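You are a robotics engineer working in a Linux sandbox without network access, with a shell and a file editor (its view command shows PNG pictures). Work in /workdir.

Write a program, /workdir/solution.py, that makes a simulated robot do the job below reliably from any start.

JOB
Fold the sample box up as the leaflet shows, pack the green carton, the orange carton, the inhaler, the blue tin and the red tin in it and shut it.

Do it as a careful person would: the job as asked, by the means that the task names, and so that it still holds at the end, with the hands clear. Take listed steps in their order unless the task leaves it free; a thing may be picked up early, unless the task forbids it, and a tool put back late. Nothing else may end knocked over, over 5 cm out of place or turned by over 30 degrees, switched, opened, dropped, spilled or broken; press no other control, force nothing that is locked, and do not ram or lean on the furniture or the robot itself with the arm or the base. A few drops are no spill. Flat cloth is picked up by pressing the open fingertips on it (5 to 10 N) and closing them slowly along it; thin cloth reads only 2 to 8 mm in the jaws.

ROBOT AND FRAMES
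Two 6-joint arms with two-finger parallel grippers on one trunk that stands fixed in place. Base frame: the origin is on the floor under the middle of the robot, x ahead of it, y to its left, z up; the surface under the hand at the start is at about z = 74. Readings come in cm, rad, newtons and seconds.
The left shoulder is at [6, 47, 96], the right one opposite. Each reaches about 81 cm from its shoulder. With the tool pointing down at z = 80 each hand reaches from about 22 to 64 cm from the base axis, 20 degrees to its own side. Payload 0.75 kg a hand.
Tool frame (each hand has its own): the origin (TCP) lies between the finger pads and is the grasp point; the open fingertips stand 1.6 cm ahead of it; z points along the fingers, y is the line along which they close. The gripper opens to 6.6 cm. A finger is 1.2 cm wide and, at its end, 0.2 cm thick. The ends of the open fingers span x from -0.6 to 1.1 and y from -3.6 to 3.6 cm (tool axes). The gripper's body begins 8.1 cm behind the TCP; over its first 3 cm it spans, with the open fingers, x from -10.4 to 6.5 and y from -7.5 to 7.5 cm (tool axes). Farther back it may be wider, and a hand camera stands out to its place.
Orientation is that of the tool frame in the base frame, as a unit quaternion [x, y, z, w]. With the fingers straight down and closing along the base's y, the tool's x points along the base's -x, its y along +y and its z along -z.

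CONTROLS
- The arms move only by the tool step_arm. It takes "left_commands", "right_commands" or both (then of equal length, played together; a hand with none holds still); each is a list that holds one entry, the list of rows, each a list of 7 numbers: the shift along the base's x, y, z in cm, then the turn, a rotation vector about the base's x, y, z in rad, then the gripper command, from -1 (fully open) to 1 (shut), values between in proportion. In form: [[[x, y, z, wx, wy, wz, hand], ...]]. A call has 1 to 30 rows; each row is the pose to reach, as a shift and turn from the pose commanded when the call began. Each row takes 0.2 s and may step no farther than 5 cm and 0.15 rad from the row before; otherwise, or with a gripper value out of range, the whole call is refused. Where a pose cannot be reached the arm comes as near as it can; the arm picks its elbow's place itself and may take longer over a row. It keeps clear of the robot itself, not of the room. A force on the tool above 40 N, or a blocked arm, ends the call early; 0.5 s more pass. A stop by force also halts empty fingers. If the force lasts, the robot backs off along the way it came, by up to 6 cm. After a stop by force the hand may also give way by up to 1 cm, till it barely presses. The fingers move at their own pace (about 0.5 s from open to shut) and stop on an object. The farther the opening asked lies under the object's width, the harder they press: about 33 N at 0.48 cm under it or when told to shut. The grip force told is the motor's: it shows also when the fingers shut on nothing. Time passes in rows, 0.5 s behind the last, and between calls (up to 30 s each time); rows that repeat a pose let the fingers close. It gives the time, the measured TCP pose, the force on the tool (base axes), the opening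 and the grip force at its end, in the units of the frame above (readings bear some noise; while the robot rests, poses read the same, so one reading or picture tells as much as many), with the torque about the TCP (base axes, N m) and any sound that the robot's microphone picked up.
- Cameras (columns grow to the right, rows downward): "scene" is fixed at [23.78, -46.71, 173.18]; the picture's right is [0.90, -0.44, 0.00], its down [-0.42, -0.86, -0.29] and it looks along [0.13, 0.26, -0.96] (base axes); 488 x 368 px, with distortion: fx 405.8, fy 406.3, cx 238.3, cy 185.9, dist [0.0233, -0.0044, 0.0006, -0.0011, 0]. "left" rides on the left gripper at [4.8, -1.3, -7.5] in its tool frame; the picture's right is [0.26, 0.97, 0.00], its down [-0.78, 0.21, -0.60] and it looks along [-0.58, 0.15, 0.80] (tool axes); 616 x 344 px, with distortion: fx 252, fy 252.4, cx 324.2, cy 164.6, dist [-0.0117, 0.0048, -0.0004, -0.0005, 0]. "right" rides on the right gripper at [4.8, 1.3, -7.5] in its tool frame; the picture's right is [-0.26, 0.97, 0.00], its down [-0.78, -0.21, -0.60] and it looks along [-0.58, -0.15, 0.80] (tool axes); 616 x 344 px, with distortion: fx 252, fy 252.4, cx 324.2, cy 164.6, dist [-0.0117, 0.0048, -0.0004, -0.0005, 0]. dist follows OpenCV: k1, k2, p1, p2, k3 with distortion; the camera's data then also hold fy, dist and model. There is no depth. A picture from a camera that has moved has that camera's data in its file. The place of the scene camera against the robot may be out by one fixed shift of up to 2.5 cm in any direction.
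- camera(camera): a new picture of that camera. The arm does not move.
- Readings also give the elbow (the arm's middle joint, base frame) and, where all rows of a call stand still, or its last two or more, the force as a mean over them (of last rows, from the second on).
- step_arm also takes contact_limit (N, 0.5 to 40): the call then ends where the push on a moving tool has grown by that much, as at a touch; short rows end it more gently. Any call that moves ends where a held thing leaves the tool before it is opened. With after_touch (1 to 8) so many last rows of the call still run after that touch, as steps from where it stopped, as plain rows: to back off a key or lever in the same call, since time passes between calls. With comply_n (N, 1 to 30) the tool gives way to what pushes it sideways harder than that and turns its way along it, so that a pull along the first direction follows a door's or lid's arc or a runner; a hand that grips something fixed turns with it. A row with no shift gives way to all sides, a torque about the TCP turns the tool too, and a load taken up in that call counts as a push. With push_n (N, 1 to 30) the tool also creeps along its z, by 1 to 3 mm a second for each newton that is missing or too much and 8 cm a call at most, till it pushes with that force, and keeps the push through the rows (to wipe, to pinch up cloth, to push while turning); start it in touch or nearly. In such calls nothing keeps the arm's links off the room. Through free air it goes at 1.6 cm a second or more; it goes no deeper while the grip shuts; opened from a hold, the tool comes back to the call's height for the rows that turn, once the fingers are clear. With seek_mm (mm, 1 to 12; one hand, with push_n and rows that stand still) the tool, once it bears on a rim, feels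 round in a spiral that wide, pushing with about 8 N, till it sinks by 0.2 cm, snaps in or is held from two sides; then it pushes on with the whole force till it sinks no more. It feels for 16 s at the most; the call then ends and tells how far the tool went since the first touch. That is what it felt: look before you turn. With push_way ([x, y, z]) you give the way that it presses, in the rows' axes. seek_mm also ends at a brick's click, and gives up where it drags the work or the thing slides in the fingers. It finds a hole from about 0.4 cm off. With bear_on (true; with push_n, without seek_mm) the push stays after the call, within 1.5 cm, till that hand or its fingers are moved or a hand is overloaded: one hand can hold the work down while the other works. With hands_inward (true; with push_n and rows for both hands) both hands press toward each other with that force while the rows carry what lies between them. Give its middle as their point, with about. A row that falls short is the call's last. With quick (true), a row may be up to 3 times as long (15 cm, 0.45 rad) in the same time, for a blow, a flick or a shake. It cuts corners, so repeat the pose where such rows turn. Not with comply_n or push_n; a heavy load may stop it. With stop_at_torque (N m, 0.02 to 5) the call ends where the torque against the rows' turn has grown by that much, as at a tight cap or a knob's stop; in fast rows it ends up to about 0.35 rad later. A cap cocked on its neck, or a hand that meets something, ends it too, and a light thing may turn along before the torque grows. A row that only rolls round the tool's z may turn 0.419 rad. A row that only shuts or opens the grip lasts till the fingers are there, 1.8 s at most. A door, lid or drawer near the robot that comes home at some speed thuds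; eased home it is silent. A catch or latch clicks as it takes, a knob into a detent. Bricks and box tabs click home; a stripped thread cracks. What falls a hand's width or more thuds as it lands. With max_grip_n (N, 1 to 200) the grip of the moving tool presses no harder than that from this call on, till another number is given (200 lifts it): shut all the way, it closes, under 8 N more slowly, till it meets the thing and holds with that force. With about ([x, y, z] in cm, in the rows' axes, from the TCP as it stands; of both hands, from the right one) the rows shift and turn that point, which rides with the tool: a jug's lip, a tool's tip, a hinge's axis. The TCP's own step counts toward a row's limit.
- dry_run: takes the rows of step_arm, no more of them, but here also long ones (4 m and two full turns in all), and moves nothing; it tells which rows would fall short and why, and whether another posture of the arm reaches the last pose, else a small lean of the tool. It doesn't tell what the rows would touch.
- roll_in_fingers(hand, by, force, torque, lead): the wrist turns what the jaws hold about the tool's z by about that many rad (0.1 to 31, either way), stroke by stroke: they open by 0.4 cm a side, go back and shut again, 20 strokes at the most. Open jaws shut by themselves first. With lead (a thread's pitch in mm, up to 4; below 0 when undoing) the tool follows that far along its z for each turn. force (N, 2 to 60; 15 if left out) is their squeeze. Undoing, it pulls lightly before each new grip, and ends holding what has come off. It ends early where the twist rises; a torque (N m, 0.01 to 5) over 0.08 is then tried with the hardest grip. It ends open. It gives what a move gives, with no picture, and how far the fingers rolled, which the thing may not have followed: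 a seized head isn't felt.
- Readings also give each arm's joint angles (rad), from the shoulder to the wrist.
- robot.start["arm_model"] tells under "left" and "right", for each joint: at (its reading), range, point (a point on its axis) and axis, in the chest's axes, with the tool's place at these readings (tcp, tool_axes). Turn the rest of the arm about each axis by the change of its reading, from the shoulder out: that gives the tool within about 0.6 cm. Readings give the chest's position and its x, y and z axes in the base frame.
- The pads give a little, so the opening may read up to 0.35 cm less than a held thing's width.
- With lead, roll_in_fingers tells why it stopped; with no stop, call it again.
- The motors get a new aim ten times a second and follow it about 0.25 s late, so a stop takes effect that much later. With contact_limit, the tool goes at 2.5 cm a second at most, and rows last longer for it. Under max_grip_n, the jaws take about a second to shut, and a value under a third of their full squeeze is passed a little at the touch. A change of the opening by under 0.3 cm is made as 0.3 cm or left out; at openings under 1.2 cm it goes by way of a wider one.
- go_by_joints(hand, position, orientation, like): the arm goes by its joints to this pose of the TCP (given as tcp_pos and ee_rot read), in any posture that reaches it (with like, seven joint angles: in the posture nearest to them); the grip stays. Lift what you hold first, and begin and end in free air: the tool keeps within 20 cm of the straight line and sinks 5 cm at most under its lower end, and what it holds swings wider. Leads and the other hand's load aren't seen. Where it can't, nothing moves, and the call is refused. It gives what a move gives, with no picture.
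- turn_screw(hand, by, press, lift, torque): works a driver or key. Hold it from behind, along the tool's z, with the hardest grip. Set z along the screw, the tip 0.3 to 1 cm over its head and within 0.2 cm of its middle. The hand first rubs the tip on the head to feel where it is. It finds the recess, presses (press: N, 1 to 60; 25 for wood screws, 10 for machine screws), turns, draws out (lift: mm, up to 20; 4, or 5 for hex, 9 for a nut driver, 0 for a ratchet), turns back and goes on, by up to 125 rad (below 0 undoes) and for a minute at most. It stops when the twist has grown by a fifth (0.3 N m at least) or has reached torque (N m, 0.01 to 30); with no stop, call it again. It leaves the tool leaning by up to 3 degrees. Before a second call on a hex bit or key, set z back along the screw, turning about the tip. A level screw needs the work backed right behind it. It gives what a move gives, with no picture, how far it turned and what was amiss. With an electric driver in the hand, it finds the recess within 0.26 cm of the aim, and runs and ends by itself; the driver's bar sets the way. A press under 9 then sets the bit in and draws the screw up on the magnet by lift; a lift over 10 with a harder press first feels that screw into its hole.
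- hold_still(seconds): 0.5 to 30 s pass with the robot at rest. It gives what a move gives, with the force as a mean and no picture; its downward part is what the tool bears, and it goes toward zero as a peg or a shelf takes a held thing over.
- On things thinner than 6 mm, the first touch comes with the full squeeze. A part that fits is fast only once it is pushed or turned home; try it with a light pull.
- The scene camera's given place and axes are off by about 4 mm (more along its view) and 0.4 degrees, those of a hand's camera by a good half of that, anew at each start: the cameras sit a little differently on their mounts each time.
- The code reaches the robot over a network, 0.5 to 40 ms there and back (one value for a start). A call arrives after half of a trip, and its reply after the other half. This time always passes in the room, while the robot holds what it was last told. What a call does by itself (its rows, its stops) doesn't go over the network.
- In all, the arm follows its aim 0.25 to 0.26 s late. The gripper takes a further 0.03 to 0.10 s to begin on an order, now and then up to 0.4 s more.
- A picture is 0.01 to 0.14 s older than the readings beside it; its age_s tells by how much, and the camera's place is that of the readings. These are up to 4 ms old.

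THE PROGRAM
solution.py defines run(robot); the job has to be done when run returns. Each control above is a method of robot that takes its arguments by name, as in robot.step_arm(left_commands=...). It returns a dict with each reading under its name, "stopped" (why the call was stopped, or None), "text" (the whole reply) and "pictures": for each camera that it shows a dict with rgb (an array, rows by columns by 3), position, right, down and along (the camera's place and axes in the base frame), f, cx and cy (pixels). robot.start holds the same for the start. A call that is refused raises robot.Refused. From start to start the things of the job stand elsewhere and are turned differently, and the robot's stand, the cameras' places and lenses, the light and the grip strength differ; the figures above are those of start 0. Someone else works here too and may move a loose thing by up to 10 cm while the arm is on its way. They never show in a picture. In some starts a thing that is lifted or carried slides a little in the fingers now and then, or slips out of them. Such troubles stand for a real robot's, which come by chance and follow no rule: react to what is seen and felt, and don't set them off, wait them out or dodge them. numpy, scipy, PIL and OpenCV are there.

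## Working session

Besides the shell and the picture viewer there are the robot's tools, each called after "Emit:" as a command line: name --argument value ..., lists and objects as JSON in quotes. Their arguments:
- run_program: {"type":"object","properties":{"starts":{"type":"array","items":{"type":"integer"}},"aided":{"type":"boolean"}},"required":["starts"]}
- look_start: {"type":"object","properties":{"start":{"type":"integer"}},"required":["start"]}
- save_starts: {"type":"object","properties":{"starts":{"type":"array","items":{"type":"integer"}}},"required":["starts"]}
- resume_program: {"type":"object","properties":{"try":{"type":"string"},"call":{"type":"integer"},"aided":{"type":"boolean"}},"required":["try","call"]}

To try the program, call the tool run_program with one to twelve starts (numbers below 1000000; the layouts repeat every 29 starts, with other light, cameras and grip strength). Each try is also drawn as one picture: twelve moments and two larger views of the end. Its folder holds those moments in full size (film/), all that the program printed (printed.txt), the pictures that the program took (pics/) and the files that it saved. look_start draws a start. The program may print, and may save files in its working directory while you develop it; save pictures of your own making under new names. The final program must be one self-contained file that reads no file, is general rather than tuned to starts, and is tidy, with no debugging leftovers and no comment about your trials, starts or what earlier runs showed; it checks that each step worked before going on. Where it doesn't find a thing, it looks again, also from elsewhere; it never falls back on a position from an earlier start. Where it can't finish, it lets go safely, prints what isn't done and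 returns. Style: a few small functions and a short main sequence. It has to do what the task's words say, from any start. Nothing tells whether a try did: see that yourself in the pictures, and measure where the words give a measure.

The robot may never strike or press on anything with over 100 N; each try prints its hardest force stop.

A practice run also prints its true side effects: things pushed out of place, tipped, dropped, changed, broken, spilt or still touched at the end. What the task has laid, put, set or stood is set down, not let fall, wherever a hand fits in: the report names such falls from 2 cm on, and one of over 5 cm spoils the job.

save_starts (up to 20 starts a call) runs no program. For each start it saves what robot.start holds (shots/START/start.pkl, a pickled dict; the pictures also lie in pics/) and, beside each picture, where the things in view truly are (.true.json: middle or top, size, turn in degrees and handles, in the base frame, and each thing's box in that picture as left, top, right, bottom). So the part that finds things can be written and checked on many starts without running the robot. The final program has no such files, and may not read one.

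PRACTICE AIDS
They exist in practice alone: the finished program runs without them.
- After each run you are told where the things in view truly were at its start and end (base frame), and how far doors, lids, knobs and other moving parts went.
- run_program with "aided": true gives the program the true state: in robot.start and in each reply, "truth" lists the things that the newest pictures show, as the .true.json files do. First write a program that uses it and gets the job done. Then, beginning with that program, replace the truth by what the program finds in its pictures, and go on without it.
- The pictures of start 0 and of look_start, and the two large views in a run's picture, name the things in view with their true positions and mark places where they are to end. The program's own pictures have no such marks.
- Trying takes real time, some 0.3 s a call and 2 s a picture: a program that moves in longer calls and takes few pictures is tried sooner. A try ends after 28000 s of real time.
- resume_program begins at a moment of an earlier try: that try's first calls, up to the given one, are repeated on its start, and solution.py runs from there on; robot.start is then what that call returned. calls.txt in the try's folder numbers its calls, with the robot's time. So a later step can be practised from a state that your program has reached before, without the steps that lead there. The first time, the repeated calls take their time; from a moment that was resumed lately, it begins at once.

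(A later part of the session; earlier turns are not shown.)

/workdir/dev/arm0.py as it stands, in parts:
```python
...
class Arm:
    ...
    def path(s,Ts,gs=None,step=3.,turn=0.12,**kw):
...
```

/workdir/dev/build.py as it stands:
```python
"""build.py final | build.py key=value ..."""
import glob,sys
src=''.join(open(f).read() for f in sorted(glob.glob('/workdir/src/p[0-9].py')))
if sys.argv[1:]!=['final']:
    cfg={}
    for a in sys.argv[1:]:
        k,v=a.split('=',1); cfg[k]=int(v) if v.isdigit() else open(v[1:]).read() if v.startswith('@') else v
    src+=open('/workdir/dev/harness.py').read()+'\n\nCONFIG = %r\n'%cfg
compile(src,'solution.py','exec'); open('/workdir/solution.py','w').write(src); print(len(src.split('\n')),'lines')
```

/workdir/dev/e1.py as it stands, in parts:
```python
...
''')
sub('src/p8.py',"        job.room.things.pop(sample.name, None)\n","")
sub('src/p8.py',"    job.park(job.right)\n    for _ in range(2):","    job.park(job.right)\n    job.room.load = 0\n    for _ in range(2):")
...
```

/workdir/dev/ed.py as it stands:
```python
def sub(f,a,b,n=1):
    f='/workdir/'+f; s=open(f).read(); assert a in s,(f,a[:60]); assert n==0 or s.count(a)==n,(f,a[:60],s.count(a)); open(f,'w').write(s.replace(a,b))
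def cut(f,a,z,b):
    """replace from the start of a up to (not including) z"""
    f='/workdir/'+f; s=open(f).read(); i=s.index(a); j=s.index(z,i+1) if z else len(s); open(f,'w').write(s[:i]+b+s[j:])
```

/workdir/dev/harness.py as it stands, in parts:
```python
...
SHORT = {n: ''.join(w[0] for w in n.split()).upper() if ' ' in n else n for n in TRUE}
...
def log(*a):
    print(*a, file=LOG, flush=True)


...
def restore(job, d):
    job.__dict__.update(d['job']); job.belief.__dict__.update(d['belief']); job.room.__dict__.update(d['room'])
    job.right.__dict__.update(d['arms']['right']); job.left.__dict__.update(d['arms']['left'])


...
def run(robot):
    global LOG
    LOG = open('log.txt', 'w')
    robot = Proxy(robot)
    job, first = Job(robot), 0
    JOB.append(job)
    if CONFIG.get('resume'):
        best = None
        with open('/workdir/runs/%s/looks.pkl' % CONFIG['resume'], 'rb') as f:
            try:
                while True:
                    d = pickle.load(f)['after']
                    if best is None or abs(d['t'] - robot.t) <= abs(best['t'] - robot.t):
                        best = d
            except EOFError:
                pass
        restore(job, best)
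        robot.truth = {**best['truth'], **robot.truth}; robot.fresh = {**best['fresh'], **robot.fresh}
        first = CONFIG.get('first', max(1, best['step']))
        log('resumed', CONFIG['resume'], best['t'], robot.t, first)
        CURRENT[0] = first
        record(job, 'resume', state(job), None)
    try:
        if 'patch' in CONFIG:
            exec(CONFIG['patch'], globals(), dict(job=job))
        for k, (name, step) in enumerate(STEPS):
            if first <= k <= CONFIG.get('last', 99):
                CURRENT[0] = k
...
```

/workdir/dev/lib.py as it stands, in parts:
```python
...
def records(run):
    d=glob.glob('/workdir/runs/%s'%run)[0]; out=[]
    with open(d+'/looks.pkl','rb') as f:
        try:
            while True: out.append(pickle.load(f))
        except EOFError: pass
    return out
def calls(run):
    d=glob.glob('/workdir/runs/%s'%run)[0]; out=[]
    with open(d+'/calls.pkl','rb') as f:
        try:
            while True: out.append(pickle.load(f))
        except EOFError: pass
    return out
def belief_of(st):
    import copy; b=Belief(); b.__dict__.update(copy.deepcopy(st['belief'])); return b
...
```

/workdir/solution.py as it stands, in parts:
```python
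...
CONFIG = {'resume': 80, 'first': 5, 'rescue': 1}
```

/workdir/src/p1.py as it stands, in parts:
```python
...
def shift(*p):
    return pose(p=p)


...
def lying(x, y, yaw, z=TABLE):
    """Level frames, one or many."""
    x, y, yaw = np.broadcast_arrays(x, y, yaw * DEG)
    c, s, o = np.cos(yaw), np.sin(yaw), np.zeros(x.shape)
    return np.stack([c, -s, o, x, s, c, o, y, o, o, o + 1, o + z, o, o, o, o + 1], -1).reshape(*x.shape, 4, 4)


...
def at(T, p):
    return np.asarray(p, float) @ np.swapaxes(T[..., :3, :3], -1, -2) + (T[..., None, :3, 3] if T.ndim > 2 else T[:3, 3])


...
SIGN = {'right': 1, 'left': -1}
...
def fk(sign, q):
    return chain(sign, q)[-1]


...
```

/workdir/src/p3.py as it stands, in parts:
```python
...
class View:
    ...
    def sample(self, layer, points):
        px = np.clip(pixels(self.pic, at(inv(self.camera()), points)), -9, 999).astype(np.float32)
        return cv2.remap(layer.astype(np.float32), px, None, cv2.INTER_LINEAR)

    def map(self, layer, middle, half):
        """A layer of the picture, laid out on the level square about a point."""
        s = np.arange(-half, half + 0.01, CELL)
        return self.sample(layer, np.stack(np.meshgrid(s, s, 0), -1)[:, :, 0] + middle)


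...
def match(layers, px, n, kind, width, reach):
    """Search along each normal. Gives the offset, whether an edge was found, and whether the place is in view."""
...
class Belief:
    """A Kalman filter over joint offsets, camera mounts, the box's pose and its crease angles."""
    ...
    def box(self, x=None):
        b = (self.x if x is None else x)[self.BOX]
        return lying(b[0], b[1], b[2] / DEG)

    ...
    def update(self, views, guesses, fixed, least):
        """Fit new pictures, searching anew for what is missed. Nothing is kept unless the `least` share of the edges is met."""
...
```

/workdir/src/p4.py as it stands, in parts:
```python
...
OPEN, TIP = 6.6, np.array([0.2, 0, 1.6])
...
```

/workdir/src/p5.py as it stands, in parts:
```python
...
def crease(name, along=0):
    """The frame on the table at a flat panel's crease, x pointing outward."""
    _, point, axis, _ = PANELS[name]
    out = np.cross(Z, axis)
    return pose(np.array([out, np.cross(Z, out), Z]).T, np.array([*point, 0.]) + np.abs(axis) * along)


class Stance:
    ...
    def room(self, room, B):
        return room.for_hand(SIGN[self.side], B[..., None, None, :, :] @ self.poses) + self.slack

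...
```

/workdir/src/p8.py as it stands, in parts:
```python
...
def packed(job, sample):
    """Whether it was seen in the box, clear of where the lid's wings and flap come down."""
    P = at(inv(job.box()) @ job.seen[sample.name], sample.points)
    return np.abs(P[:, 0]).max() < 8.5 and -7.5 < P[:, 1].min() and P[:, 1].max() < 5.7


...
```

```bash
cd /workdir; python - <<'E'
import sys; sys.path.insert(0,'dev')
from ed import *
sub('src/p8.py',"""    P = at(inv(job.box()) @ job.seen[sample.name], sample.points)
""","""    P = at(inv(job.box()) @ job.seen.get(sample.name, job.room.board), sample.points)
""")
s=open('dev/harness.py').read()
a=s.index("        with open('/workdir/runs/%s/looks.pkl'"); b=s.index("        restore(job, best)")
s=s[:a]+"""        import glob
        for folder in [g for pat in str(CONFIG['resume']).split(',') for g in glob.glob('/workdir/runs/%s*/looks.pkl' % pat)]:
            with open(folder, 'rb') as f:
                try:
                    while True:
                        d = pickle.load(f)['after']
                        d['miss'] = abs(d['t'] - robot.t) + sum(norm(np.array(d['arms'][a]['reading'][a + '_joint angles']) - robot.start[a + '_joint angles']) for a in SIGN) * 20
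                        d['folder'] = folder
                        if best is None or d['miss'] <= best['miss']:
                            best = d
                except (EOFError, pickle.UnpicklingError):
                    pass
"""+s[b:]
s=s.replace("log('resumed', CONFIG['resume'], best['t']","log('resumed', best['folder'].split('/')[-2], round(best['miss'], 2), best['t']")
open('dev/harness.py','w').write(s)
s=open('dev/build.py').read().replace("int(v) if v.isdigit()","int(v) if v.isdigit() and k!='resume'")
open('dev/build.py','w').write(s)
E
python dev/build.py resume=080 first=5 rescue=1
```

```text
1807 lines
```

Emit:
resume_program --try "080_start5" --call 692 --aided true

```text
start 5: the program ran to its end; ended at 1218 s after 169 calls; force stops 2, the hardest at 42 N; side effects: none; picture: runs/081_start5/film.png
truly, at the start (base frame, cm): sample box middle [37.1, -15.0, 74.1], turned -174.0 degrees; green carton middle [53.1, 24.6, 75.8], turned -61.0 degrees; sample box inside top [37.1, -15.2, 74.3], turned -174.0 degrees; orange carton middle [47.3, 21.4, 75.8], turned -61.0 degrees; inhaler middle [41.5, 17.7, 75.8], turned -61.0 degrees; blue tin middle [33.6, 18.1, 75.8], turned -61.0 degrees; red tin middle [37.1, 11.6, 75.8], turned -61.0 degrees; sample box front wall middle [36.0, -5.5, 74.1], turned to -0.0 degrees (shut 90.0, open 0.0); sample box wall top middle [35.7, -2.7, 74.1], turned to -0.0 degrees (shut 90.0, open 0.0); sample box inner wall middle [35.4, 0.0, 74.1], turned to 0.0 degrees (shut 90.0, open 0.0); sample box right front ear middle [24.5, -6.6, 74.1], turned to -0.0 degrees (shut 90.0, open 0.0); sample box right side middle [25.5, -16.3, 74.1], turned to 0.0 degrees (shut 90.0, open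 0.0); sample box left front ear middle [47.5, -4.1, 74.1], turned to -0.0 degrees (shut 90.0, open 0.0); sample box left side middle [48.6, -13.8, 74.1], turned to 0.0 degrees (shut 90.0, open 0.0); sample box back wall middle [38.2, -24.6, 74.1], turned to -0.0 degrees (shut 90.0, open 0.0); sample box right back ear middle [26.6, -25.8, 74.1], turned to 0.0 degrees (shut 90.0, open 0.0)
truly, at the end (base frame, cm): sample box middle [30.3, -10.8, 74.1], turned 179.0 degrees; sample box right lid wing middle [21.6, -11.0, 77.1], turned to 90.6 degrees (shut 90.0, open 0.0); sample box lid middle [30.3, -11.5, 79.0], turned to 93.2 degrees (shut 90.0, open 0.0); sample box right side middle [21.1, -10.6, 76.6], turned to 89.3 degrees (shut 90.0, open 0.0); sample box wall top middle [30.4, -3.9, 79.1], turned to 86.9 degrees (shut 90.0, open 0.0); sample box lid flap middle [30.4, -4.7, 76.9], turned to 86.3 degrees (shut 90.0, open 0.0); sample box back wall middle [30.2, -18.0, 76.6], turned to 87.5 degrees (shut 90.0, open 0.0); sample box inner wall middle [30.4, -4.3, 76.7], turned to 92.4 degrees (shut 90.0, open 0.0); sample box front wall middle [30.5, -3.6, 76.6], turned to 89.4 degrees (shut 90.0, open 0.0); sample box left side middle [39.5, -10.9, 76.6], turned to 89.3 degrees (shut 90.0, open 0.0); sample board middle [43.6, 19.4, 74.4], turned -61.0 degrees
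truly, parts that move: sample box front wall turns from 90 (shut) to 0 (open) degrees: -0 at the start, -0.2 to 93.8 on the way, 89.4 at the end; sample box wall top turns from 90 (shut) to 0 (open) degrees: -0 at the start, -0.1 to 142.1 on the way, 86.9 at the end; sample box inner wall turns from 90 (shut) to 0 (open) degrees: 0 at the start, -0.4 to 108.8 on the way, 92.4 at the end; sample box right front ear turns from 90 (shut) to 0 (open) degrees: -0 at the start, -20.1 to 129 on the way, 89.6 at the end; sample box right side turns from 90 (shut) to 0 (open) degrees: 0 at the start, 0 to 144.2 on the way, 89.3 at the end; sample box left front ear turns from 90 (shut) to 0 (open) degrees: -0 at the start, -12.7 to 112.3 on the way, 89.6 at the end; sample box left side turns from 90 (shut) to 0 (open) degrees: 0 at the start, 0 to 140 on the way, 89.3 at the end; sample box back wall turns from 90 (shut) to 0 (open) degrees: -0 at the start, -6.2 to 90.5 on the way, 87.5 at the end
```

```bash
cd /workdir; cat runs/081*/log.txt | cut -c1-220
```

```text
resumed 080_start5 0.27 997.9 998.0 5
== pack the samples 998
  locate 1001.9 green carton (53.2 24.8 -59.0) in box (22.3 36.3 -58.5) off (-0.1 0.2 2.0) z 75.8 tilt 0
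  locate 1006.6 green carton (53.2 25.0 -61.0) in box (22.2 36.5 -60.5) off (-0.3 0.3 -0.0) z 75.8 tilt 0
> take green carton (np.int64(-20), np.int64(0), np.int64(0), np.int64(-20), np.float64(1.2), np.float64(1.3), np.float64(0.3))
  opening 3.47 dz -0.04
look 1030.3 (30.8 -11.2 -0.9) off (0.6 -0.0 0.2) front=89 top=86(-4) inner=93(+4) back=40 lid=28(-3) flap=57 FS=89 FFE=90 FBE=85(-4) FW=90(+3) NS=89 NFE=90 NBE=88 NW=92 | 0.92
  locate 1030.3 green carton (35.4 -10.1 -86.5) in box (4.5 1.2 -85.6) off (0.1 0.4 3.5) z 75.2 tilt 0
  locate 1030.3 orange carton (47.8 21.8 -63.0) in box (16.4 33.2 -62.1) off (-0.1 0.6 -2.0) z 75.8 tilt 0
  locate 1038.8 orange carton (47.8 21.5 -63.0) in box (16.4 33.0 -62.1) off (0.1 0.4 -2.0) z 75.8 tilt 0
> take orange carton (np.int64(10), np.int64(0), np.int64(0), np.int64(10), np.float64(1.4), np.float64(1.9), np.float64(0.2))
  opening 3.09 dz 0.30
look 1061.2 (30.8 -11.5 -1.0) off (0.5 -0.1 0.1) front=89 top=86(-4) inner=93(+4) back=40 lid=28(-3) flap=57 FS=89 FFE=90 FBE=85(-3) FW=90(+3) NS=89 NFE=90 NBE=88 NW=92 | 0.91
  locate 1061.2 orange carton (33.3 -9.7 87.1) in box (2.5 1.8 88.1) off (0.3 3.1 177.1) z 75.2 tilt 0
  locate 1061.2 inhaler (42.0 18.0 -59.0) in box (10.7 29.6 -58.0) off (-0.1 0.5 2.0) z 75.8 tilt 0
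  locate 1069.8 inhaler (48.8 21.5 -67.0) in box (17.4 33.3 -66.0) off (-0.2 0.4 -3.0) z 75.8 tilt 0
  locate 1078.0 inhaler (49.0 21.5 -63.0) in box (17.6 33.3 -62.0) off (-0.1 0.6 1.0) z 75.8 tilt 0
> take inhaler (np.int64(-10), np.int64(0), np.int64(0), np.int64(-10), np.float64(1.4), np.float64(1.9), np.float64(3.0))
  opening 2.31 dz 0.34
look 1102.8 (31.1 -11.4 -1.3) off (0.6 -0.0 -0.2) front=89 top=86(-4) inner=93(+4) back=40 lid=28(-3) flap=57(-3) FS=89 FFE=90 FBE=85(-3) FW=90 NS=89 NFE=90 NBE=88 NW=92 | 0.94
  locate 1102.8 inhaler (26.5 -10.3 81.0) in box (-4.6 0.9 82.3) off (-0.0 -0.7 -9.0) z 75.2 tilt 0
  locate 1102.8 blue tin (34.2 18.5 119.0) in box (2.5 29.9 120.3) off (-0.0 0.8 180.0) z 75.8 tilt 0
  locate 1106.4 blue tin (34.0 18.0 119.0) in box (2.3 29.4 120.3) off (0.3 0.3 180.0) z 75.8 tilt 0
> take blue tin (np.int64(-20), np.int64(200), np.int64(0), np.int64(-30), np.float64(1.2), np.float64(1.3), np.float64(0.1))
  opening 3.68 dz 0.39
look 1125.4 (31.0 -11.4 -1.4) off (0.5 -0.1 -0.2) front=89 top=86(-4) inner=93(+4) back=40 lid=28(-3) flap=57 FS=89 FFE=90 FBE=85(-3) FW=90 NS=89 NFE=90 NBE=88 NW=92 | 0.94
  locate 1125.4 blue tin (33.8 -15.9 88.7) in box (2.9 -4.4 90.0) off (0.5 0.7 169.7) z 75.2 tilt 0
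  locate 1125.4 red tin (37.8 11.8 119.0) in box (6.2 23.3 120.4) off (0.1 0.6 180.0) z 75.8 tilt 0
  locate 1128.6 red tin (37.5 11.8 119.0) in box (5.9 23.3 120.4) off (0.0 0.3 180.0) z 75.8 tilt 0
> take red tin (np.int64(-30), np.int64(180), np.int64(0), np.int64(-30), np.float64(1.0), np.float64(2.0), np.float64(0.6))
  opening 3.28 dz 0.36
look 1148.2 (31.0 -11.4 -1.3) off (0.5 -0.0 -0.1) front=89 top=86(-4) inner=93(+4) back=40 lid=28(-3) flap=57(-3) FS=89 FFE=90 FBE=85(-3) FW=90 NS=89 NFE=90 NBE=88 NW=92 | 0.94
  locate 1148.2 red tin (28.5 -15.9 88.6) in box (-2.4 -4.6 89.9) off (0.3 0.5 177.6) z 75.2 tilt 0
  locate 1160.8 green carton (35.5 -9.8 -90.0) in box (4.5 1.7 -88.7) off (-0.1 0.4 1.0) z 75.2 tilt 0
  locate 1160.8 orange carton (31.3 -9.5 -90.9) in box (0.2 1.9 -89.6) off (0.1 0.8 -0.9) z 75.2 tilt 0
  locate 1160.8 inhaler (26.5 -10.3 90.0) in box (-4.6 0.9 91.3) off (-0.1 -0.7 -0.0) z 75.2 tilt 0
  locate 1160.8 blue tin (33.8 -16.2 88.7) in box (2.9 -4.7 90.0) off (0.8 0.7 169.7) z 75.2 tilt 0
  locate 1160.8 red tin (28.5 -15.9 88.6) in box (-2.4 -4.6 89.9) off (0.3 0.5 177.6) z 75.2 tilt 0
  locate 1163.7 green carton (35.5 -9.8 -90.0) in box (4.5 1.7 -88.7) off (-0.1 0.4 1.0) z 75.2 tilt 0
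  locate 1163.7 orange carton (31.3 -9.7 -94.9) in box (0.2 1.6 -93.6) off (0.3 0.8 -4.9) z 75.2 tilt 0
  locate 1163.7 inhaler (26.2 -10.3 88.0) in box (-4.8 0.9 89.3) off (-0.1 -0.4 -2.0) z 75.2 tilt 0
  locate 1163.7 blue tin (33.6 -15.9 88.7) in box (2.7 -4.5 90.0) off (0.5 0.5 169.7) z 75.2 tilt 0
  locate 1163.7 red tin (28.5 -15.9 88.6) in box (-2.4 -4.6 89.9) off (0.3 0.5 177.6) z 75.2 tilt 0
== shut the lid 1164
> lower_lid 
> tuck_flap 
look 1218.2 (30.8 -10.8 -0.8) off (0.5 -0.0 0.3) front=89 top=87(-5) inner=92(+5) back=88 lid=93(+8) flap=86 FS=89 FFE=90 FBE=90(-8) FW=90 NS=89 NFE=90 NBE=90 NW=91 | 0.82
DONE 1218
cpu 16 mem 137
```

View /workdir/runs/081_start5/film.png

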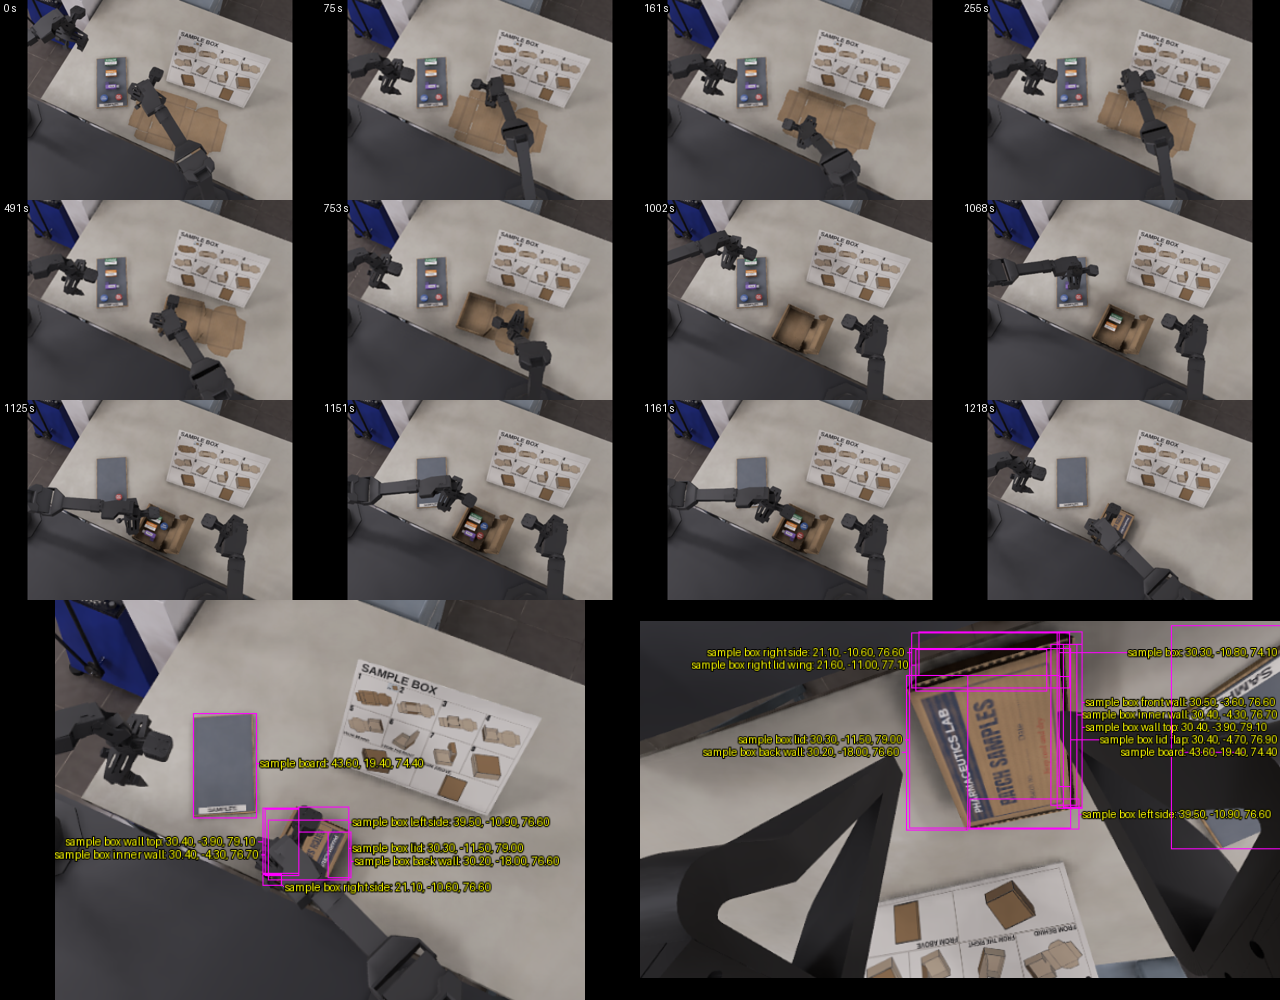

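```bash
cd /workdir; python dev/lg.py 080 | cut -c1-2600 | grep -v CRASH; tail -qn1 runs/080*/log.txt
```

```text
##### 080_start0
== find the things 0
== fold the walls 60 s+ FS=14 @42,-27,6 t85; s+ FS=32 t103; s+ FS=69 t121; B FS=82 FFE=-12 FBE=-12 @40,-29,7 t142; s-  t164; carry (41.0 -27.0 10.0)  t177; s-  t196; s- NS=26 @42,-27,10 t215; s- NS=37 t233; s- NS=60 t252; s- NS=70 t269; B NS=80 NFE=-10 NBE=-10 t290; E ff FS=76 FFE=64 t315; E fb FBE=68 t338; E nb NS=74 NBE=67 @40,-28,18 t362; straighten nside NS=80 t374; E nf NS=75 NFE=73 t399; straighten nside NS=80 t412; s- top=11 t432; s- top=18 t450; s- top=25 t468; s- top=32 inner=5 @41,-30,15 t486; s- top=57 t504; s- top=74(+7) t521; s-  @41,-34,17 t540; s- front=20 t560; s- front=34 FS=71 NS=73 t577; s- front=49 top=63 FFE=75(-11) t595; R:far front ear
== lock the front wall 595 carry (31.0 -13.5 -10.0) FS=81 @31,-14,-10 t611;  t618; bear_on roll_over squeeze_home front=90 top=70 inner=105(-83) FS=89 FFE=90(-9) FBE=67(+19) NS=89(+8) NFE=90(-16) t695; R:inner R:far back ear R:near front ear FFE=90(-9) t705; bear_on roll_over squeeze_home !748.7[l force at 40 N squeeze_home] FAILED in squeeze_home a move was stopped !752.1[l force at 40 N release] !755.8[l force at 40 N release] !758.9[left reach: row 3 (row 3: the arm is stretched; short by 1.1 cm and 0.017 rad) release] front=50 top=48(+29) inner=61(-33) FS=82 FFE=80 NS=82(+12) NFE=80(+9) t763; R:top R:inner R:near side R:near front ear !767.6[left reach: row 1 (row 1: the arm is stretched; short by 1.2 cm and 0.0 rad) act] top=48(+21) inner=61(-22) t768; R:top R:inner  t774; bear_on roll_over squeeze_home !834.9[heard: click, click squeeze_home] front=90 top=81 inner=98 FS=89 FFE=90 NS=89 NFE=90 t845;
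== crease the lid 845 carry (46.0 -16.5 -10.0)  @46,-16,-10 t859; s+  t880; s+ flap=5 t899; s+ flap=31 t919; s+ flap=58 t936; s+ FW=29 t958; s+ FW=74 t976; B FW=96 @44,-18,-16 t996; carry (46.0 -16.5 -10.0)  @46,-17,-10 t1008; s-  t1027; s-  t1046; s-  t1066; s- NW=20 t1085; carry (46.0 -16.5 -10.0)  t1097; s- NW=37 t1114; s- NW=64 t1131; B NW=90 t1152;
== raise the lid 1152 spread_ear 1 FBE=84 t1169; spread_ear -1 NBE=88 t1184; carry (31.0 -12.0 0.0)  @31,-12,0 t1198; bear_on !1238.2[left reach: row 2 (row 2: the arm would meet the other arm; short by 2.1 cm and 0.0 rad) park] !1241.7[left reach: row 1 (row 1: the arm would meet the other arm; short by 3.3 cm and 0.017 rad) park]
STOPPED a move was stopped 1242 File "solution.py", line 25, in need
##### 080_start11
== find the things 0
== fold the walls 61 s+ FS=17 @34,-23,-7 t86; s+ FS=33 t103; s+ FS=68 t122; B !136.0[r force at 40 N bend_over] FS=79 FFE=-9 FBE=-9 @32,-23,-5 t141; carry (41.0 -22.5 -5.0)  @42,-23,-5 t154; s- NS=14 t177; s- NS=29 t194; s- NS=55 t212; s- NS=69 t229; B NS=78 NFE=-9 NBE=-9 t249; E ff FS=74 FFE=67 t274; straighten fside FS=79 t286; E fb FS=74 FBE=70 t314; straighten fside FS=79 t325; E nb NBE=66 @42,-23,3 t350; straighten nside  t361; E nf !377.6[r held thing left the tool act] !378.4[r held thing left the tool act] NFE=68 @41,-24,-12 t387; straighten nside  t399; s- top=13 t420; s- top=21 t437; s- top=30(+9) inner=2(-10) t454; R:inner s- top=61 @41,-28,-10 t472; s- top=77 t489; s- front=20 t508; s- front=35 FS=71 NS=71 @40,-30,-9 t525; s- front=46 top=66 FFE=72 t542;
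== lock the front wall 542 carry (34.0 -12.0 -10.0) front=41 FS=78 @35,-12,-10 t559;  t566; bear_on roll_over !599.3[l force at 40 N roll_over] FAILED in roll_over a move was stopped front=52(-6) inner=14(+7) FFE=78(-9) NS=78 NFE=78(-8) t606; R:far front ear NFE=78(-8) t614; bear_on roll_over !651.6[l force at 40 N roll_over] FAILED in roll_over a move was stopped top=60(+9) inner=33(-6) t658; R:top  t665; bear_on roll_over squeeze_home !725.8[heard: click, click squeeze_home] front=90 top=82 inner=97 FS=89 FFE=90 NS=89 NFE=90 t736;
== crease the lid 736 s+ flap=24 t757; s+ flap=38 t774; s+ flap=55 t791; s+  t813; s+ FW=18 t831; s+ FW=44 t848; s+ FW=49 @34,-12,-21 t865; carry (46.0 -12.0 -20.0)  @46,-12,-20 t878; s+ FW=81 t895; B FW=91 t914; s-  t934; carry (45.0 -12.0 -15.0)  t947; s- NW=30 t966; s- NW=68 t983; B NW=87 @46,-12,-9 t1004; B NW=96 t1024;
== raise the lid 1024 spread_ear 1 FBE=85 t1041; spread_ear -1 NBE=86 t1057; carry (31.0 -12.0 0.0)  @31,-12,0 t1072; bear_on back=36 lid=32 t1119;
== pack the samples 1119
KeyError: 'green carton'

##### 080_start14
== find the things 0
== fold the walls 61 s+ FS=24 @26,-25,-9 t84; carry (30.0 -33.0 -8.9)  @30,-31,-13 t101; s+ FS=45 t122; s+ !135.9[r force at 47 N stroke] FAILED in stroke a move was stopped FS=67 FBE=0(+12) t139; R:far back ear s+ FS=74 @26,-31,-9 t158; carry (31.0 -31.5 -10.0)  @32,-32,-10 t169; B FS=81 t189; carry (37.0 -33.0 0.0)  @37,-33,-0 t201; s- NS=22 t220; s- NS=32 t238; s- NS=53 t256; s- NS=67 t274; B NS=78 NFE=-7 NBE=-7 t296; E ff carry (33.0 -33.0 0.0)  @34,-33,-0 t314; FFE=67 t337; E fb FBE=71 t359; E nb carry (36.0 -19.5 0.0)  @36,-19,-0 t373; NBE=67 t399; E nf carry (37.0 -33.0 0.0)  @37,-33,-0 t414; NFE=73 t436; straighten nside  t449; s-  t471; s- top=6(+13) inner=17(-16) t490; R:top R:inner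 s- top=8(+27) inner=48(-28) t507; R:top R:inner s- top=8(+19) inner=72(-20) @37,-36,-1 t524; R:top R:inner s- inner=77 @37,-39,-0 t543; s- !559.0[r force at 40 N stroke] FAILED in stroke a move was stopped top=8(+8) inner=81(-9) t563; s- front=20 top=9(+14) inner=81(-10) FS=73 @37,-42,1 t583; R:top R:inner s- front=34 NS=71 t600; s- front=48 top=9(-18) inner=65(+15) FFE=74(-9) @36,-45,2 t617; R:top R:inner
== lock the front wall 617 carry (32.0 -12.0 0.0) FS=80 FFE=77(-12) @33,-12,-0 t635; R:far front ear  t642; bear_on roll_over !671.6[l force at 40 N roll_over] FAILED in roll_over a move was stopped front=53(-8) top=7(+62) inner=82(-60) NS=78 NFE=79(-8) t678; R:top R:inner NFE=79(-8) t686; bear_on roll_over !721.7[l force at 40 N roll_over] FAILED in roll_over a move was stopped top=8(+62) inner=81(-60) t728; R:top R:inner  t737; bear_on roll_over squeeze_home top=28(+54) inner=79(+18) FS=79(+10) FFE=79(+11) NS=79(+11) NFE=79(+11) NBE=62 share 0.57 t801; R:top R:inner R:far side R:far front ear R:near side R:near front ear  t809; bear_on roll_over squeeze_home top=14(+58) inner=81(-57) @34,-13,-9 t879; R:top R:inner
STOPPED the front wall is not locked 879 File "solution.py", line 25, in need
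##### 080_start18
== find the things 0
== fold the walls 62 s+ FS=11 @38,-8,-28 t86; s+ FS=23 t104; s+ FS=34 t121; s+ FS=71 t140; B FS=80 t160; carry (40.0 -21.0 -20.0)  @41,-21,-20 t173; s-  t192; s-  t210; s-  t229; s-  @38,-20,-18 t248; s-  t268; carry (40.0 -22.5 -20.0)  @40,-22,-20 t281; s-  t300; s-  t318; s-  t338; s-  @38,-22,-17 t357;
STOPPED the near side does not stand 357 File "solution.py", line 25, in need
##### 080_start21
== find the things 0
== fold the walls 62 s+ FS=15 @37,-22,-1 share 0.68 again t94; s+ FS=34 share 0.67 again t122; s+ FS=68 share 0.55 t142; B FS=81 FFE=-8 FBE=-8 @34,-22,1 share 0.56 t163; carry (42.0 -22.5 0.0)  @42,-23,-0 share 0.59 t177; s-  t197; s- NS=19 share 0.59 t217; s- NS=32 t235; s- NS=62 t253; s- NS=71 t270; B NS=79 NFE=-5 NBE=-5 t291; E ff FS=74 FFE=66 t316; straighten fside FS=81(-6) t328; E fb FS=75 FBE=71 @42,-24,7 t357; straighten fside FS=81 share 0.67 again t374; E nb NS=74 NBE=67 t398; straighten nside NS=79 t410; E nf NFE=71 t435; s- top=13(-6) t454; s- top=23 t474; s- top=29 t491; s- top=63 t510; s- top=76 t528; s- !530.9[r force at 40 N stroke] FAILED in stroke a move was stopped front=-1(-18) top=61(+10) @42,-27,8 t534; R:front R:top s- front=0(-21) top=25(+22) share 0.57 t554; R:front R:top s-  t575; s-  share 0.59 t594; s-  @42,-30,12 share 0.58 t614; s-  share 0.58 t633; s-  t652; s-  t672; s-  share 0.59 t692;
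STOPPED the front does not stand 692 File "solution.py", line 25, in need
##### 080_start25
== find the things 0
== fold the walls 63 carry (43.0 -21.0 21.4)  @42,-20,22 t81; s-  t100; s- NS=18 t119; s- NS=31 t137; s- NS=38 t154; s- NS=62 @40,-22,25 t172; s- NS=72 t190; B NS=81 NFE=-10 NBE=-10 t211; s+ FS=14 t232; s+ FS=27 @36,-22,19 t250; s+ FS=60 t267; s+ FS=76 t286; B FS=83 FFE=-6 FBE=-6 @34,-24,22 t305; E ff FS=76 FFE=66 t330; E fb FBE=72 t354; E nb carry (43.0 -18.0 25.0) FS=84 @44,-18,25 t368; NS=74 NBE=66 t392; straighten nside NS=81 t404; E nf NS=76 NFE=71 t428; straighten nside NS=81 t441; s- top=12 t461; s- top=21 t478; s- top=28 t495; s- top=34 t512; s- top=60 t530; s- top=72 t547; B  t567; s- top=78 @45,-22,25 t585; s- !600.2[r force at 40 N stroke] FAILED in stroke a move was stopped front=21 FS=76 t603; s- front=34 NS=73 t621; s- front=48 top=65 FFE=75(-10) t638; R:far front ear
== lock the front wall 638 carry (39.0 -7.5 15.0) NS=80 NFE=78(-9) @39,-8,14 t655; NFE=78(-9) t666; bear_on roll_over !696.4[l force at 40 N roll_over] FAILED in roll_over a move was stopped top=71 inner=17(+6) FS=83 FFE=81(-7) NFE=80(-11) t703; R:near front ear  t710; bear_on roll_over squeeze_home !757.2[heard: click, click squeeze_home] front=90 top=82 inner=97 FS=90 FFE=90 NS=89 NFE=90 t767;
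== crease the lid 767 s+  t789; s+  t807; s+ flap=31 t830; s+ flap=60 t848; s+ FW=18 t874; s+ FW=64 @38,-8,7 t891; B FW=97 t912; s-  t931; s- NW=24 t950; carry (40.0 -9.0 5.0)  t962; s- NW=39 t979; s- NW=64 t996; B NW=90(+23) t1017; R:near wing
== raise the lid 1017 spread_ear 1 FBE=84 t1033; spread_ear -1 NBE=88 t1048; carry (31.0 -12.0 0.0)  @31,-12,0 t1061; bear_on !1100.0[left reach: row 2 (row 2: the arm would meet the other arm; short by 2.5 cm and 0.0 rad) park] !1103.8[left reach: row 1 (row 1: the arm would meet the other arm; short by 3.8 cm and 0.017 rad) park]
STOPPED a move was stopped 1104 File "solution.py", line 25, in need
##### 080_start3
== find the things 0
== fold the walls 61 s+ FS=18 @34,-16,21 t86; s+ FS=36 t104; s+ FS=68 @32,-18,22 t122; B !138.2[r force at 40 N bend_over] FS=83 FFE=-24 FBE=-24 t144; carry (41.0 -24.0 5.0)  @41,-24,5 t157; s- NS=24 t176; s- NS=36 t194; s- NS=57 t212; s- NS=70 t230; B !244.3[r force at 41 N bend_over] NS=78 NFE=-10 NBE=-10 t250; E ff FS=76 FFE=63 FBE=-19 @41,-26,11 t276; E fb FBE=69 t301; E nb NS=70 NBE=70 t326; straighten nside NS=79 t338; E nf !354.9[r held thing left the tool act] NFE=72 @41,-26,5 t363; straighten nside  t376; s- top=8 t398; s- top=18 t417; s- top=25 t434; s- top=52(+7) @41,-29,6 t452; s- top=68(+9) inner=4(-10) t469; R:inner s- front=0(-23) top=23(+24) t488; R:front R:top s-  t509; s-  t528; s-  @40,-32,9 t549; s-  t570; s-  t590; s-  t611; s-  @40,-35,11 t632; s-  t653;
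STOPPED the front does not stand 653 File "solution.py", line 25, in need
##### 080_start5
== find the things 0
== fold the walls 62 s+ FS=17 @36,-15,7 t89; s+ FS=33 t107; s+ FS=70 t125; B FS=80 @33,-16,9 t146; carry (41.0 -18.0 5.0)  @41,-18,4 t159; s- NS=17 t178; s- NS=30 t195; s- NS=57 t212; s- NS=71 t229; B !243.1[r force at 42 N bend_over] NS=78 NFE=-8 NBE=-8 t248; E ff FFE=63 @41,-20,11 t275; E fb FBE=71 t299; E nb NBE=66 t323; straighten nside  t334; E nf !350.2[r held thing left the tool act] !351.0[r held thing left the tool act] NFE=74 t360; s- top=8 t380; s- top=19 t399; s-  t416; s- top=26 inner=5 t434; s- top=64 t451; B top=79 @41,-23,10 t471; s- front=16 t491; s- front=26 FS=73 NS=73 t508; s- front=39 top=73 t525;
== lock the front wall 525 carry (37.0 -9.0 10.0) front=30 FS=80 FFE=69 @37,-9,11 t540;  t548; bear_on roll_over !578.7[l force at 40 N roll_over] FAILED in roll_over a move was stopped front=51 inner=16(+8) FFE=79(-15) NS=78 t585; R:far front ear  t592; bear_on roll_over squeeze_home !665.2[heard: click, click squeeze_home] front=89 top=86 inner=93 FS=89 FFE=90 NS=89 NFE=90 t676;
== crease the lid 676 s+  t696; s+ flap=28 t715; s+ flap=57 t732; s+ FW=13 t759; s+ FW=38 @36,-10,3 t781; s+ FW=73 t799; B FW=97 t820; carry (40.0 -9.0 0.0)  @40,-9,-0 t832; s- NW=24 t850; s- NW=37 t867; s- NW=70 t884; B NW=92(+23) t904; R:near wing
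== raise the lid 904 spread_ear 1 FBE=82 t920; spread_ear -1 NBE=88 t935; carry (31.0 -12.0 0.0)  @31,-12,-0 t948; bear_on back=40 lid=28 FW=90 t998;
== pack the samples 998
KeyError: 'green carton'

cpu 78 mem 234
cpu 69 mem 234
cpu 64 mem 234
cpu 31 mem 234
cpu 61 mem 234
cpu 72 mem 234
cpu 56 mem 233
cpu 60 mem 234
```

```bash
cd /workdir/dev; python cl.py 080_start18 174 230 'near side' | cut -c1-200; echo; python cl.py 080_start3 158 178 'near side' | cut -c1-200; grep -n "look 1[79]\|look 2[12]" ../runs/080_start18/log.txt
```

```text
175.4 r travel n7  (-0.9 -0.1 2.6) (5.7 -0.1 2.1) w6.60 g0 F(0 -2 2) [40.6 -21.2 -21.2 t0] FS=80 FFE=-3 FBE=-3 
176.1 r stroke n1  (-1.1 0.0 1.7) (5.5 0.0 1.2) w6.60 g0 F(-0 -1 4) [40.6 -21.2 -21.2 t0]  
176.8 r land n1  (-1.3 -0.0 1.3) (5.3 0.0 0.7) w6.60 g0 F(-0 -2 4) [40.6 -21.2 -21.2 t0]  
178.3 r press n5 push=4 (-1.1 0.4 0.6) (5.5 0.4 0.1) w6.60 g0 F(2 4 7) [40.6 -21.2 -21.2 t0]  
179.4 r press n3 push=4 (-1.2 0.3 0.6) (5.4 0.4 0.1) w6.60 g0 F(6 5 11) [40.6 -21.2 -21.2 t0]  
180.4 r press n2  (-1.2 0.2 0.6) (5.4 0.3 0.1) w6.60 g0 F(6 7 22) [40.6 -21.2 -21.2 t0]  
183.0 r press n8 push=15 max_=11 (-0.7 0.4 0.3) (4.9 0.4 0.3) w5.68 g0 F(3 5 20) [40.6 -21.2 -21.2 t0]  
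186.5 r press n15 push=15 (0.1 0.5 0.3) (0.1 0.5 0.3) w0.00 g0 F(6 12 23) [39.5 -21.2 -20.4 t0]  
188.9 r press n9 push=3 max_=200 (0.5 0.6 0.4) (7.0 0.5 0.8) w6.53 g0 F(-3 -7 -4) [39.7 -20.9 -20.4 t0]  
189.6 r stroke n1  (0.2 -0.3 3.4) (6.8 -0.4 3.4) w6.57 g0 F(-1 -5 -5) [39.7 -20.9 -20.4 t0]  
191.5 r travel n7  (-3.9 9.2 13.7) (2.7 9.1 13.7) w6.57 g0 F(-5 -6 -2) [39.7 -20.9 -20.4 t0]  
194.8 r travel n7  (-1.2 -2.6 2.6) (5.4 -2.6 2.2) w6.57 g0 F(-1 -2 3) [39.7 -20.9 -20.4 t0]  
195.5 r stroke n1  (-1.2 -2.6 1.8) (5.4 -2.6 1.3) w6.57 g0 F(-1 -2 3) [39.7 -20.9 -20.4 t0]  
196.2 r land n1  (-1.1 -2.3 1.1) (5.4 -2.3 0.6) w6.57 g0 F(1 3 3) [39.7 -20.9 -20.4 t0]  
197.7 r press n5 push=4 (-1.1 -2.3 0.6) (5.4 -2.3 0.1) w6.53 g0 F(2 6 8) [39.7 -20.9 -20.4 t0]  
198.8 r press n3 push=4 (-1.2 -2.5 0.6) (5.4 -2.3 0.1) w6.60 g1 F(7 5 11) [39.7 -20.9 -20.4 t0]  
199.8 r press n2  (-1.2 -2.4 0.6) (5.4 -2.3 0.1) w6.60 g1 F(3 -0 20) [39.7 -20.9 -20.4 t0]  
201.9 r press n8 push=15 max_=11 (-0.9 -2.3 0.3) (5.0 -2.3 0.2) w5.91 g0 F(3 3 19) [39.7 -20.9 -20.4 t0]  
205.4 r press n15 push=15 (0.1 -2.1 0.3) (0.1 -2.1 0.3) w0.00 g9 F(6 13 24) [38.8 -20.9 -19.3 t0]  
207.8 r press n9 push=3 max_=200 (0.3 -1.9 0.3) (6.8 -2.0 0.7) w6.53 g0 F(-3 -7 -2) [39.1 -20.6 -19.9 t0]  
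208.5 r stroke n1  (0.2 -2.8 3.5) (6.8 -2.9 3.5) w6.57 g0 F(-1 -4 -5) [39.1 -20.6 -19.9 t0]  
210.4 r travel n7  (-4.0 9.1 13.7) (2.6 9.0 13.7) w6.57 g0 F(-4 -7 -4) [39.1 -20.6 -19.9 t0]  
213.7 r travel n7  (-1.2 -2.7 2.6) (5.4 -2.7 2.1) w6.57 g0 F(-0 -2 3) [39.1 -20.6 -19.9 t0]  
214.4 r stroke n1  (-1.3 -2.5 1.7) (5.2 -2.6 1.2) w6.57 g0 F(1 -1 4) [39.1 -20.6 -19.9 t0]  
215.1 r land n1  (-1.3 -2.7 1.3) (5.2 -2.7 0.8) w6.57 g0 F(-1 -1 3) [39.1 -20.6 -19.9 t0]  
216.7 r press n5 push=4 (-1.2 -2.3 0.6) (5.3 -2.4 0.1) w6.53 g0 F(1 3 11) [39.1 -20.6 -19.9 t0]  
217.8 r press n3 push=4 (-1.3 -2.5 0.6) (5.3 -2.4 0.1) w6.60 g1 F(5 3 8) [39.1 -20.6 -19.9 t0]  
218.7 r press n2  (-1.3 -2.4 0.6) (5.2 -2.3 0.1) w6.60 g1 F(2 -2 18) [39.1 -20.6 -19.9 t0]  
220.8 r press n8 push=15 max_=11 (-1.0 -2.2 0.4) (4.9 -2.3 0.3) w5.87 g0 F(2 2 18) [39.1 -20.6 -19.9 t0]  
224.4 r press n15 push=15 (0.0 -1.9 0.3) (0.0 -1.9 0.3) w0.00 g5 F(1 9 21) [38.4 -20.5 -19.3 t0]  
226.7 r press n9 push=3 max_=200 (0.3 -1.8 0.4) (6.8 -1.9 0.7) w6.53 g0 F(-3 -7 1) [38.8 -20.3 -19.9 t0] NBE=1 
227.5 r stroke n1  (0.5 -2.6 3.3) (7.0 -2.6 3.3) w6.53 g0 F(-2 -5 -6) [38.8 -20.3 -19.9 t0]  
229.4 r travel n7  (-3.8 9.1 13.5) (2.7 9.1 13.5) w6.53 g0 F(-4 -6 -3) [38.8 -20.3 -19.9 t0]  

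160.1 r travel n7  (-1.2 0.0 2.5) (5.4 0.1 2.0) w6.60 g0 F(-1 -1 2) [41.0 -24.0 4.6 t0] FS=83 FFE=-24 FBE=-24 
160.9 r stroke n1  (-1.1 0.1 1.6) (5.5 0.1 1.1) w6.60 g0 F(0 1 4) [41.0 -24.0 4.6 t0]  
161.6 r land n1  (-1.1 0.0 1.0) (5.5 0.0 0.5) w6.60 g0 F(2 2 4) [41.0 -24.0 4.6 t0]  
163.2 r press n5 push=4 (-1.0 0.1 0.6) (5.6 0.2 0.1) w6.60 g0 F(-1 -1 13) [41.0 -24.0 4.6 t0]  
164.3 r press n3 push=4 (-1.6 -0.1 0.7) (4.9 -0.0 0.1) w6.60 g0 F(5 3 3) [41.8 -24.0 4.0 t0]  
165.2 r press n2  (-1.5 -0.0 0.7) (4.9 -0.0 0.1) w6.48 g0 F(-5 -2 14) [41.8 -24.0 4.0 t0]  
167.4 r press n8 push=15 max_=11 (-1.3 0.0 0.4) (4.8 0.0 0.3) w6.08 g8 F(7 3 20) [41.7 -24.0 4.0 t0] NS=2 
171.0 r press n15 push=15 (-0.1 0.3 0.9) (1.5 0.2 2.6) w2.29 g0 F(6 3 3) [41.5 -24.1 4.6 t0] NS=24 
173.3 r press n9 push=3 max_=200 (0.2 0.4 0.5) (6.7 0.3 1.0) w6.54 g0 F(-6 -3 -4) [41.2 -24.1 4.6 t0]  
174.1 r stroke n1  (-0.4 -0.2 3.5) (6.1 -0.3 3.5) w6.54 g0 F(-5 -4 -4) [41.2 -24.1 4.6 t0]  
176.0 r travel n7  (-3.3 9.0 13.7) (3.3 9.0 13.7) w6.54 g0 F(-1 -1 -6) [41.2 -24.1 4.6 t0]  
15:look 172.7 (40.6 -21.0 -20.5) off (-0.1 0.1 0.7) FS=80 FFE=-3 FBE=-3 | 0.83
17:look 191.5 (39.6 -20.7 -19.9) off (-0.1 0.1 0.5) FS=80 FFE=-3 FBE=-3 | 0.82
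19:look 210.4 (39.1 -20.4 -19.5) off (-0.1 0.2 0.4) FS=80 FFE=-3 FBE=-3 | 0.84
21:look 229.4 (38.7 -20.1 -19.2) off (-0.2 0.2 0.7) FS=80 FFE=-3 FBE=-3 | 0.83
```

```bash
cd /workdir/dev; cat lib.py; cat > fs.py <<'E'
"""flat strokes: fingertip (true crease frame) at each stage, and result"""
from lib import *
import glob
OFF={'top':0.34}
for d in sorted(g for pat in sys.argv[1:] for g in glob.glob('/workdir/runs/%s*'%pat)):
    run=d.split('/')[-1]; recs=records(run); cs=calls(run)
    L=open(d+'/log.txt').read().split('\n'); t=0; 
    for i,l in enumerate(L):
        m=re.match(r'look (\S+)|== .* (\d+)$',l)
        if m: t=float(m[1] or m[2])
        m=re.match(r'> stroke side (\S+) len (\S+) from (\S+)',l)
        if not m or float(m[3])>=9: continue
        nx=next((x for x in L[i:] if x.startswith('look')),None)
        if not nx: continue
        t1=float(nx.split()[1]); rec=min(recs,key=lambda r:abs(r['after']['t']-t1)); st=rec['before']; b=belief_of(st)
        name=list(rec['args'][0][0])[0]; side=int(m[1]); C=crease(name,-20.1*('wing' in name))@shift(OFF.get(name,0),0,0)
        length=float(m[2]); out=[]; off=None; ang=None
        for tt,nm,kw,r,br,who in cs:
            if not t<tt<t1: continue
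            mm=re.match(r'\((\S+) (\S+) (\S+)\) tilt (\S+) (.*)',br); B=lying(*map(float,mm.groups()[:3]))
            if off is None: off=inv(B)@b.box()
            T=inv(B@off@C)@fk(1,np.delete(r['right_joint angles'],2)+b.x[Belief.JOINTS['right']]); w=r['right_gripper_width']
            p=at(T,TIP-Y*side*w/2); q=at(T,TIP+Y*side*w/2)
            new=dict(x.split('=') for x in mm[5].split()); ang=new.get(SHORT[name],0)
            if who=='press' and len(out)<4: out.append('%5.2f/%4.2f w%.1f g%2.0f F%2.0f'%(p[0]-length,p[2],w,r['right_grip_force'],r['right_wrist_force'][2]))
        print(run[:3]+run[9:].ljust(3),'%4.0f'%t,name.ljust(9),'%2d'%side,' | '.join(out),'->',ang)
E
python fs.py 080
```

```text
import glob,os,sys,pickle,json,time
for _f in sorted(glob.glob('/workdir/src/p[0-9].py')): exec(compile(open(_f).read(),_f,'exec'),globals())
np.set_printoptions(precision=2,suppress=True,linewidth=170)
def things(n):
    T={}
    for f in glob.glob(f'/workdir/shots/{n}/pics/*.true.json'):
        for t in json.load(open(f))['things']: T[t['name']]=t
    return T
def grid(ims,n):
    ims=list(ims); h=max(i.shape[0] for i in ims); w=max(i.shape[1] for i in ims)
    ims=[cv2.copyMakeBorder(i,0,h-i.shape[0],0,w-i.shape[1],0) for i in ims]
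    while len(ims)%n: ims.append(ims[0]*0)
    return np.vstack([np.hstack(ims[i:i+n]) for i in range(0,len(ims),n)])
def xyw(T): return '(%5.1f %5.1f %4.0f)'%(T[0,3],T[1,3],heading(T))
def records(run):
    d=glob.glob('/workdir/runs/%s'%run)[0]; out=[]
    with open(d+'/looks.pkl','rb') as f:
        try:
            while True: out.append(pickle.load(f))
        except EOFError: pass
    return out
def calls(run):
    d=glob.glob('/workdir/runs/%s'%run)[0]; out=[]
    with open(d+'/calls.pkl','rb') as f:
        try:
            while True: out.append(pickle.load(f))
        except EOFError: pass
    return out
def belief_of(st):
    import copy; b=Belief(); b.__dict__.update(copy.deepcopy(st['belief'])); return b
def views_of(rec,b):
    return [View(n,dict(p,rgb=cv2.imdecode(p['png'],1)),b) for n,p in rec['pics']]
def bgr(v,label=''):
    im=np.ascontiguousarray(v.pic['rgb'][:,:,::-1]); cv2.putText(im,label,(4,16),0,0.55,(255,0,255),2); return im
def load_pic(f):
    j=json.load(open(f[:-4]+'.json')); j=j.get('camera',j) if isinstance(j.get('camera'),dict) else j
    j['rgb']=cv2.imread(f)[:,:,::-1].copy(); return jTraceback (most recent call last):
  File "/workdir/dev/fs.py", line 24, in <module>
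    new=dict(x.split('=') for x in mm[5].split()); ang=new.get(SHORT[name],0)
                                                               ^^^^^
NameError: name 'SHORT' is not defined. Did you mean: 'SOFT'?
```

```bash
cd /workdir/dev; cat >> lib.py <<'E'

TRUE = {'front': 'front wall', 'top': 'wall top', 'inner': 'inner wall', 'back': 'back wall', 'lid': 'lid', 'flap': 'lid flap'}
for _a, _b in (('far', 'left'), ('near', 'right')):
    TRUE.update({_a + ' side': _b + ' side', _a + ' front ear': _b + ' front ear', _a + ' back ear': _b + ' back ear', _a + ' wing': _b + ' lid wing'})
SHORT = {n: ''.join(w[0] for w in n.split()).upper() if ' ' in n else n for n in TRUE}
E
python fs.py 080 079
```

```text
0790     68 far side   1  0.25/0.08 w6.5 g 0 F10 | -0.02/0.18 w6.6 g 0 F 6 |  0.02/0.36 w6.2 g 9 F17 | -5.56/0.95 w0.5 g 0 F 3 -> 14
0790    145 near side  1  0.60/0.38 w6.6 g 0 F10 |  0.21/0.40 w6.6 g 0 F12 |  0.29/0.40 w5.9 g 0 F16 | -3.21/1.46 w0.0 g22 F 3 -> 0
0790    186 near side -1  0.63/0.08 w6.6 g 0 F12 |  0.53/0.06 w6.6 g 0 F15 |  0.08/0.36 w5.9 g 0 F22 | -4.72/1.24 w0.0 g25 F 3 -> 0
0790    204 near side -1  0.55/0.12 w6.6 g 0 F18 | -0.05/0.18 w6.6 g 0 F 2 | -0.04/0.09 w6.6 g 0 F 6 -> 0
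0790    215 near side -1  0.50/0.13 w6.6 g 0 F15 |  0.08/0.12 w6.6 g 0 F 3 | -0.06/0.36 w6.1 g 9 F22 | -2.81/3.61 w4.0 g 0 F-2 -> 24
07911    69 far side   1  0.31/0.12 w6.6 g 0 F 9 | -0.12/0.12 w6.6 g 0 F 6 | -0.15/0.33 w6.2 g11 F17 | -4.45/1.84 w1.6 g 0 F 3 -> 19
07911   153 near side -1  0.56/0.05 w6.6 g 0 F14 |  0.04/0.14 w6.6 g 0 F 4 |  0.02/0.26 w6.2 g 9 F17 | -3.43/2.54 w2.2 g 0 F 2 -> 23
07914    67 far side   1  0.25/0.01 w6.6 g 0 F11 |  0.11/-0.00 w6.6 g 1 F 5 |  0.02/0.18 w6.1 g10 F21 | -2.80/3.46 w3.9 g 0 F-2 -> 24
07914   146 near side -1  -> 0
07914   150 near side -1  -> 0
07914   154 near side -1  -> 0
07914   158 near side -1  -> 0
07914   162 near side -1  -> 0
07914   165 near side -1  -> 0
07914   169 near side -1  -> 0Traceback (most recent call last):
  File "/workdir/dev/fs.py", line 6, in <module>
    run=d.split('/')[-1]; recs=records(run); cs=calls(run)
                               ~~~~~~~^^^^^
  File "/workdir/dev/lib.py", line 17, in records
    with open(d+'/looks.pkl','rb') as f:
         ~~~~^^^^^^^^^^^^^^^^^^^^^
FileNotFoundError: [Errno 2] No such file or directory: '/workdir/runs/079_start18/looks.pkl'
```

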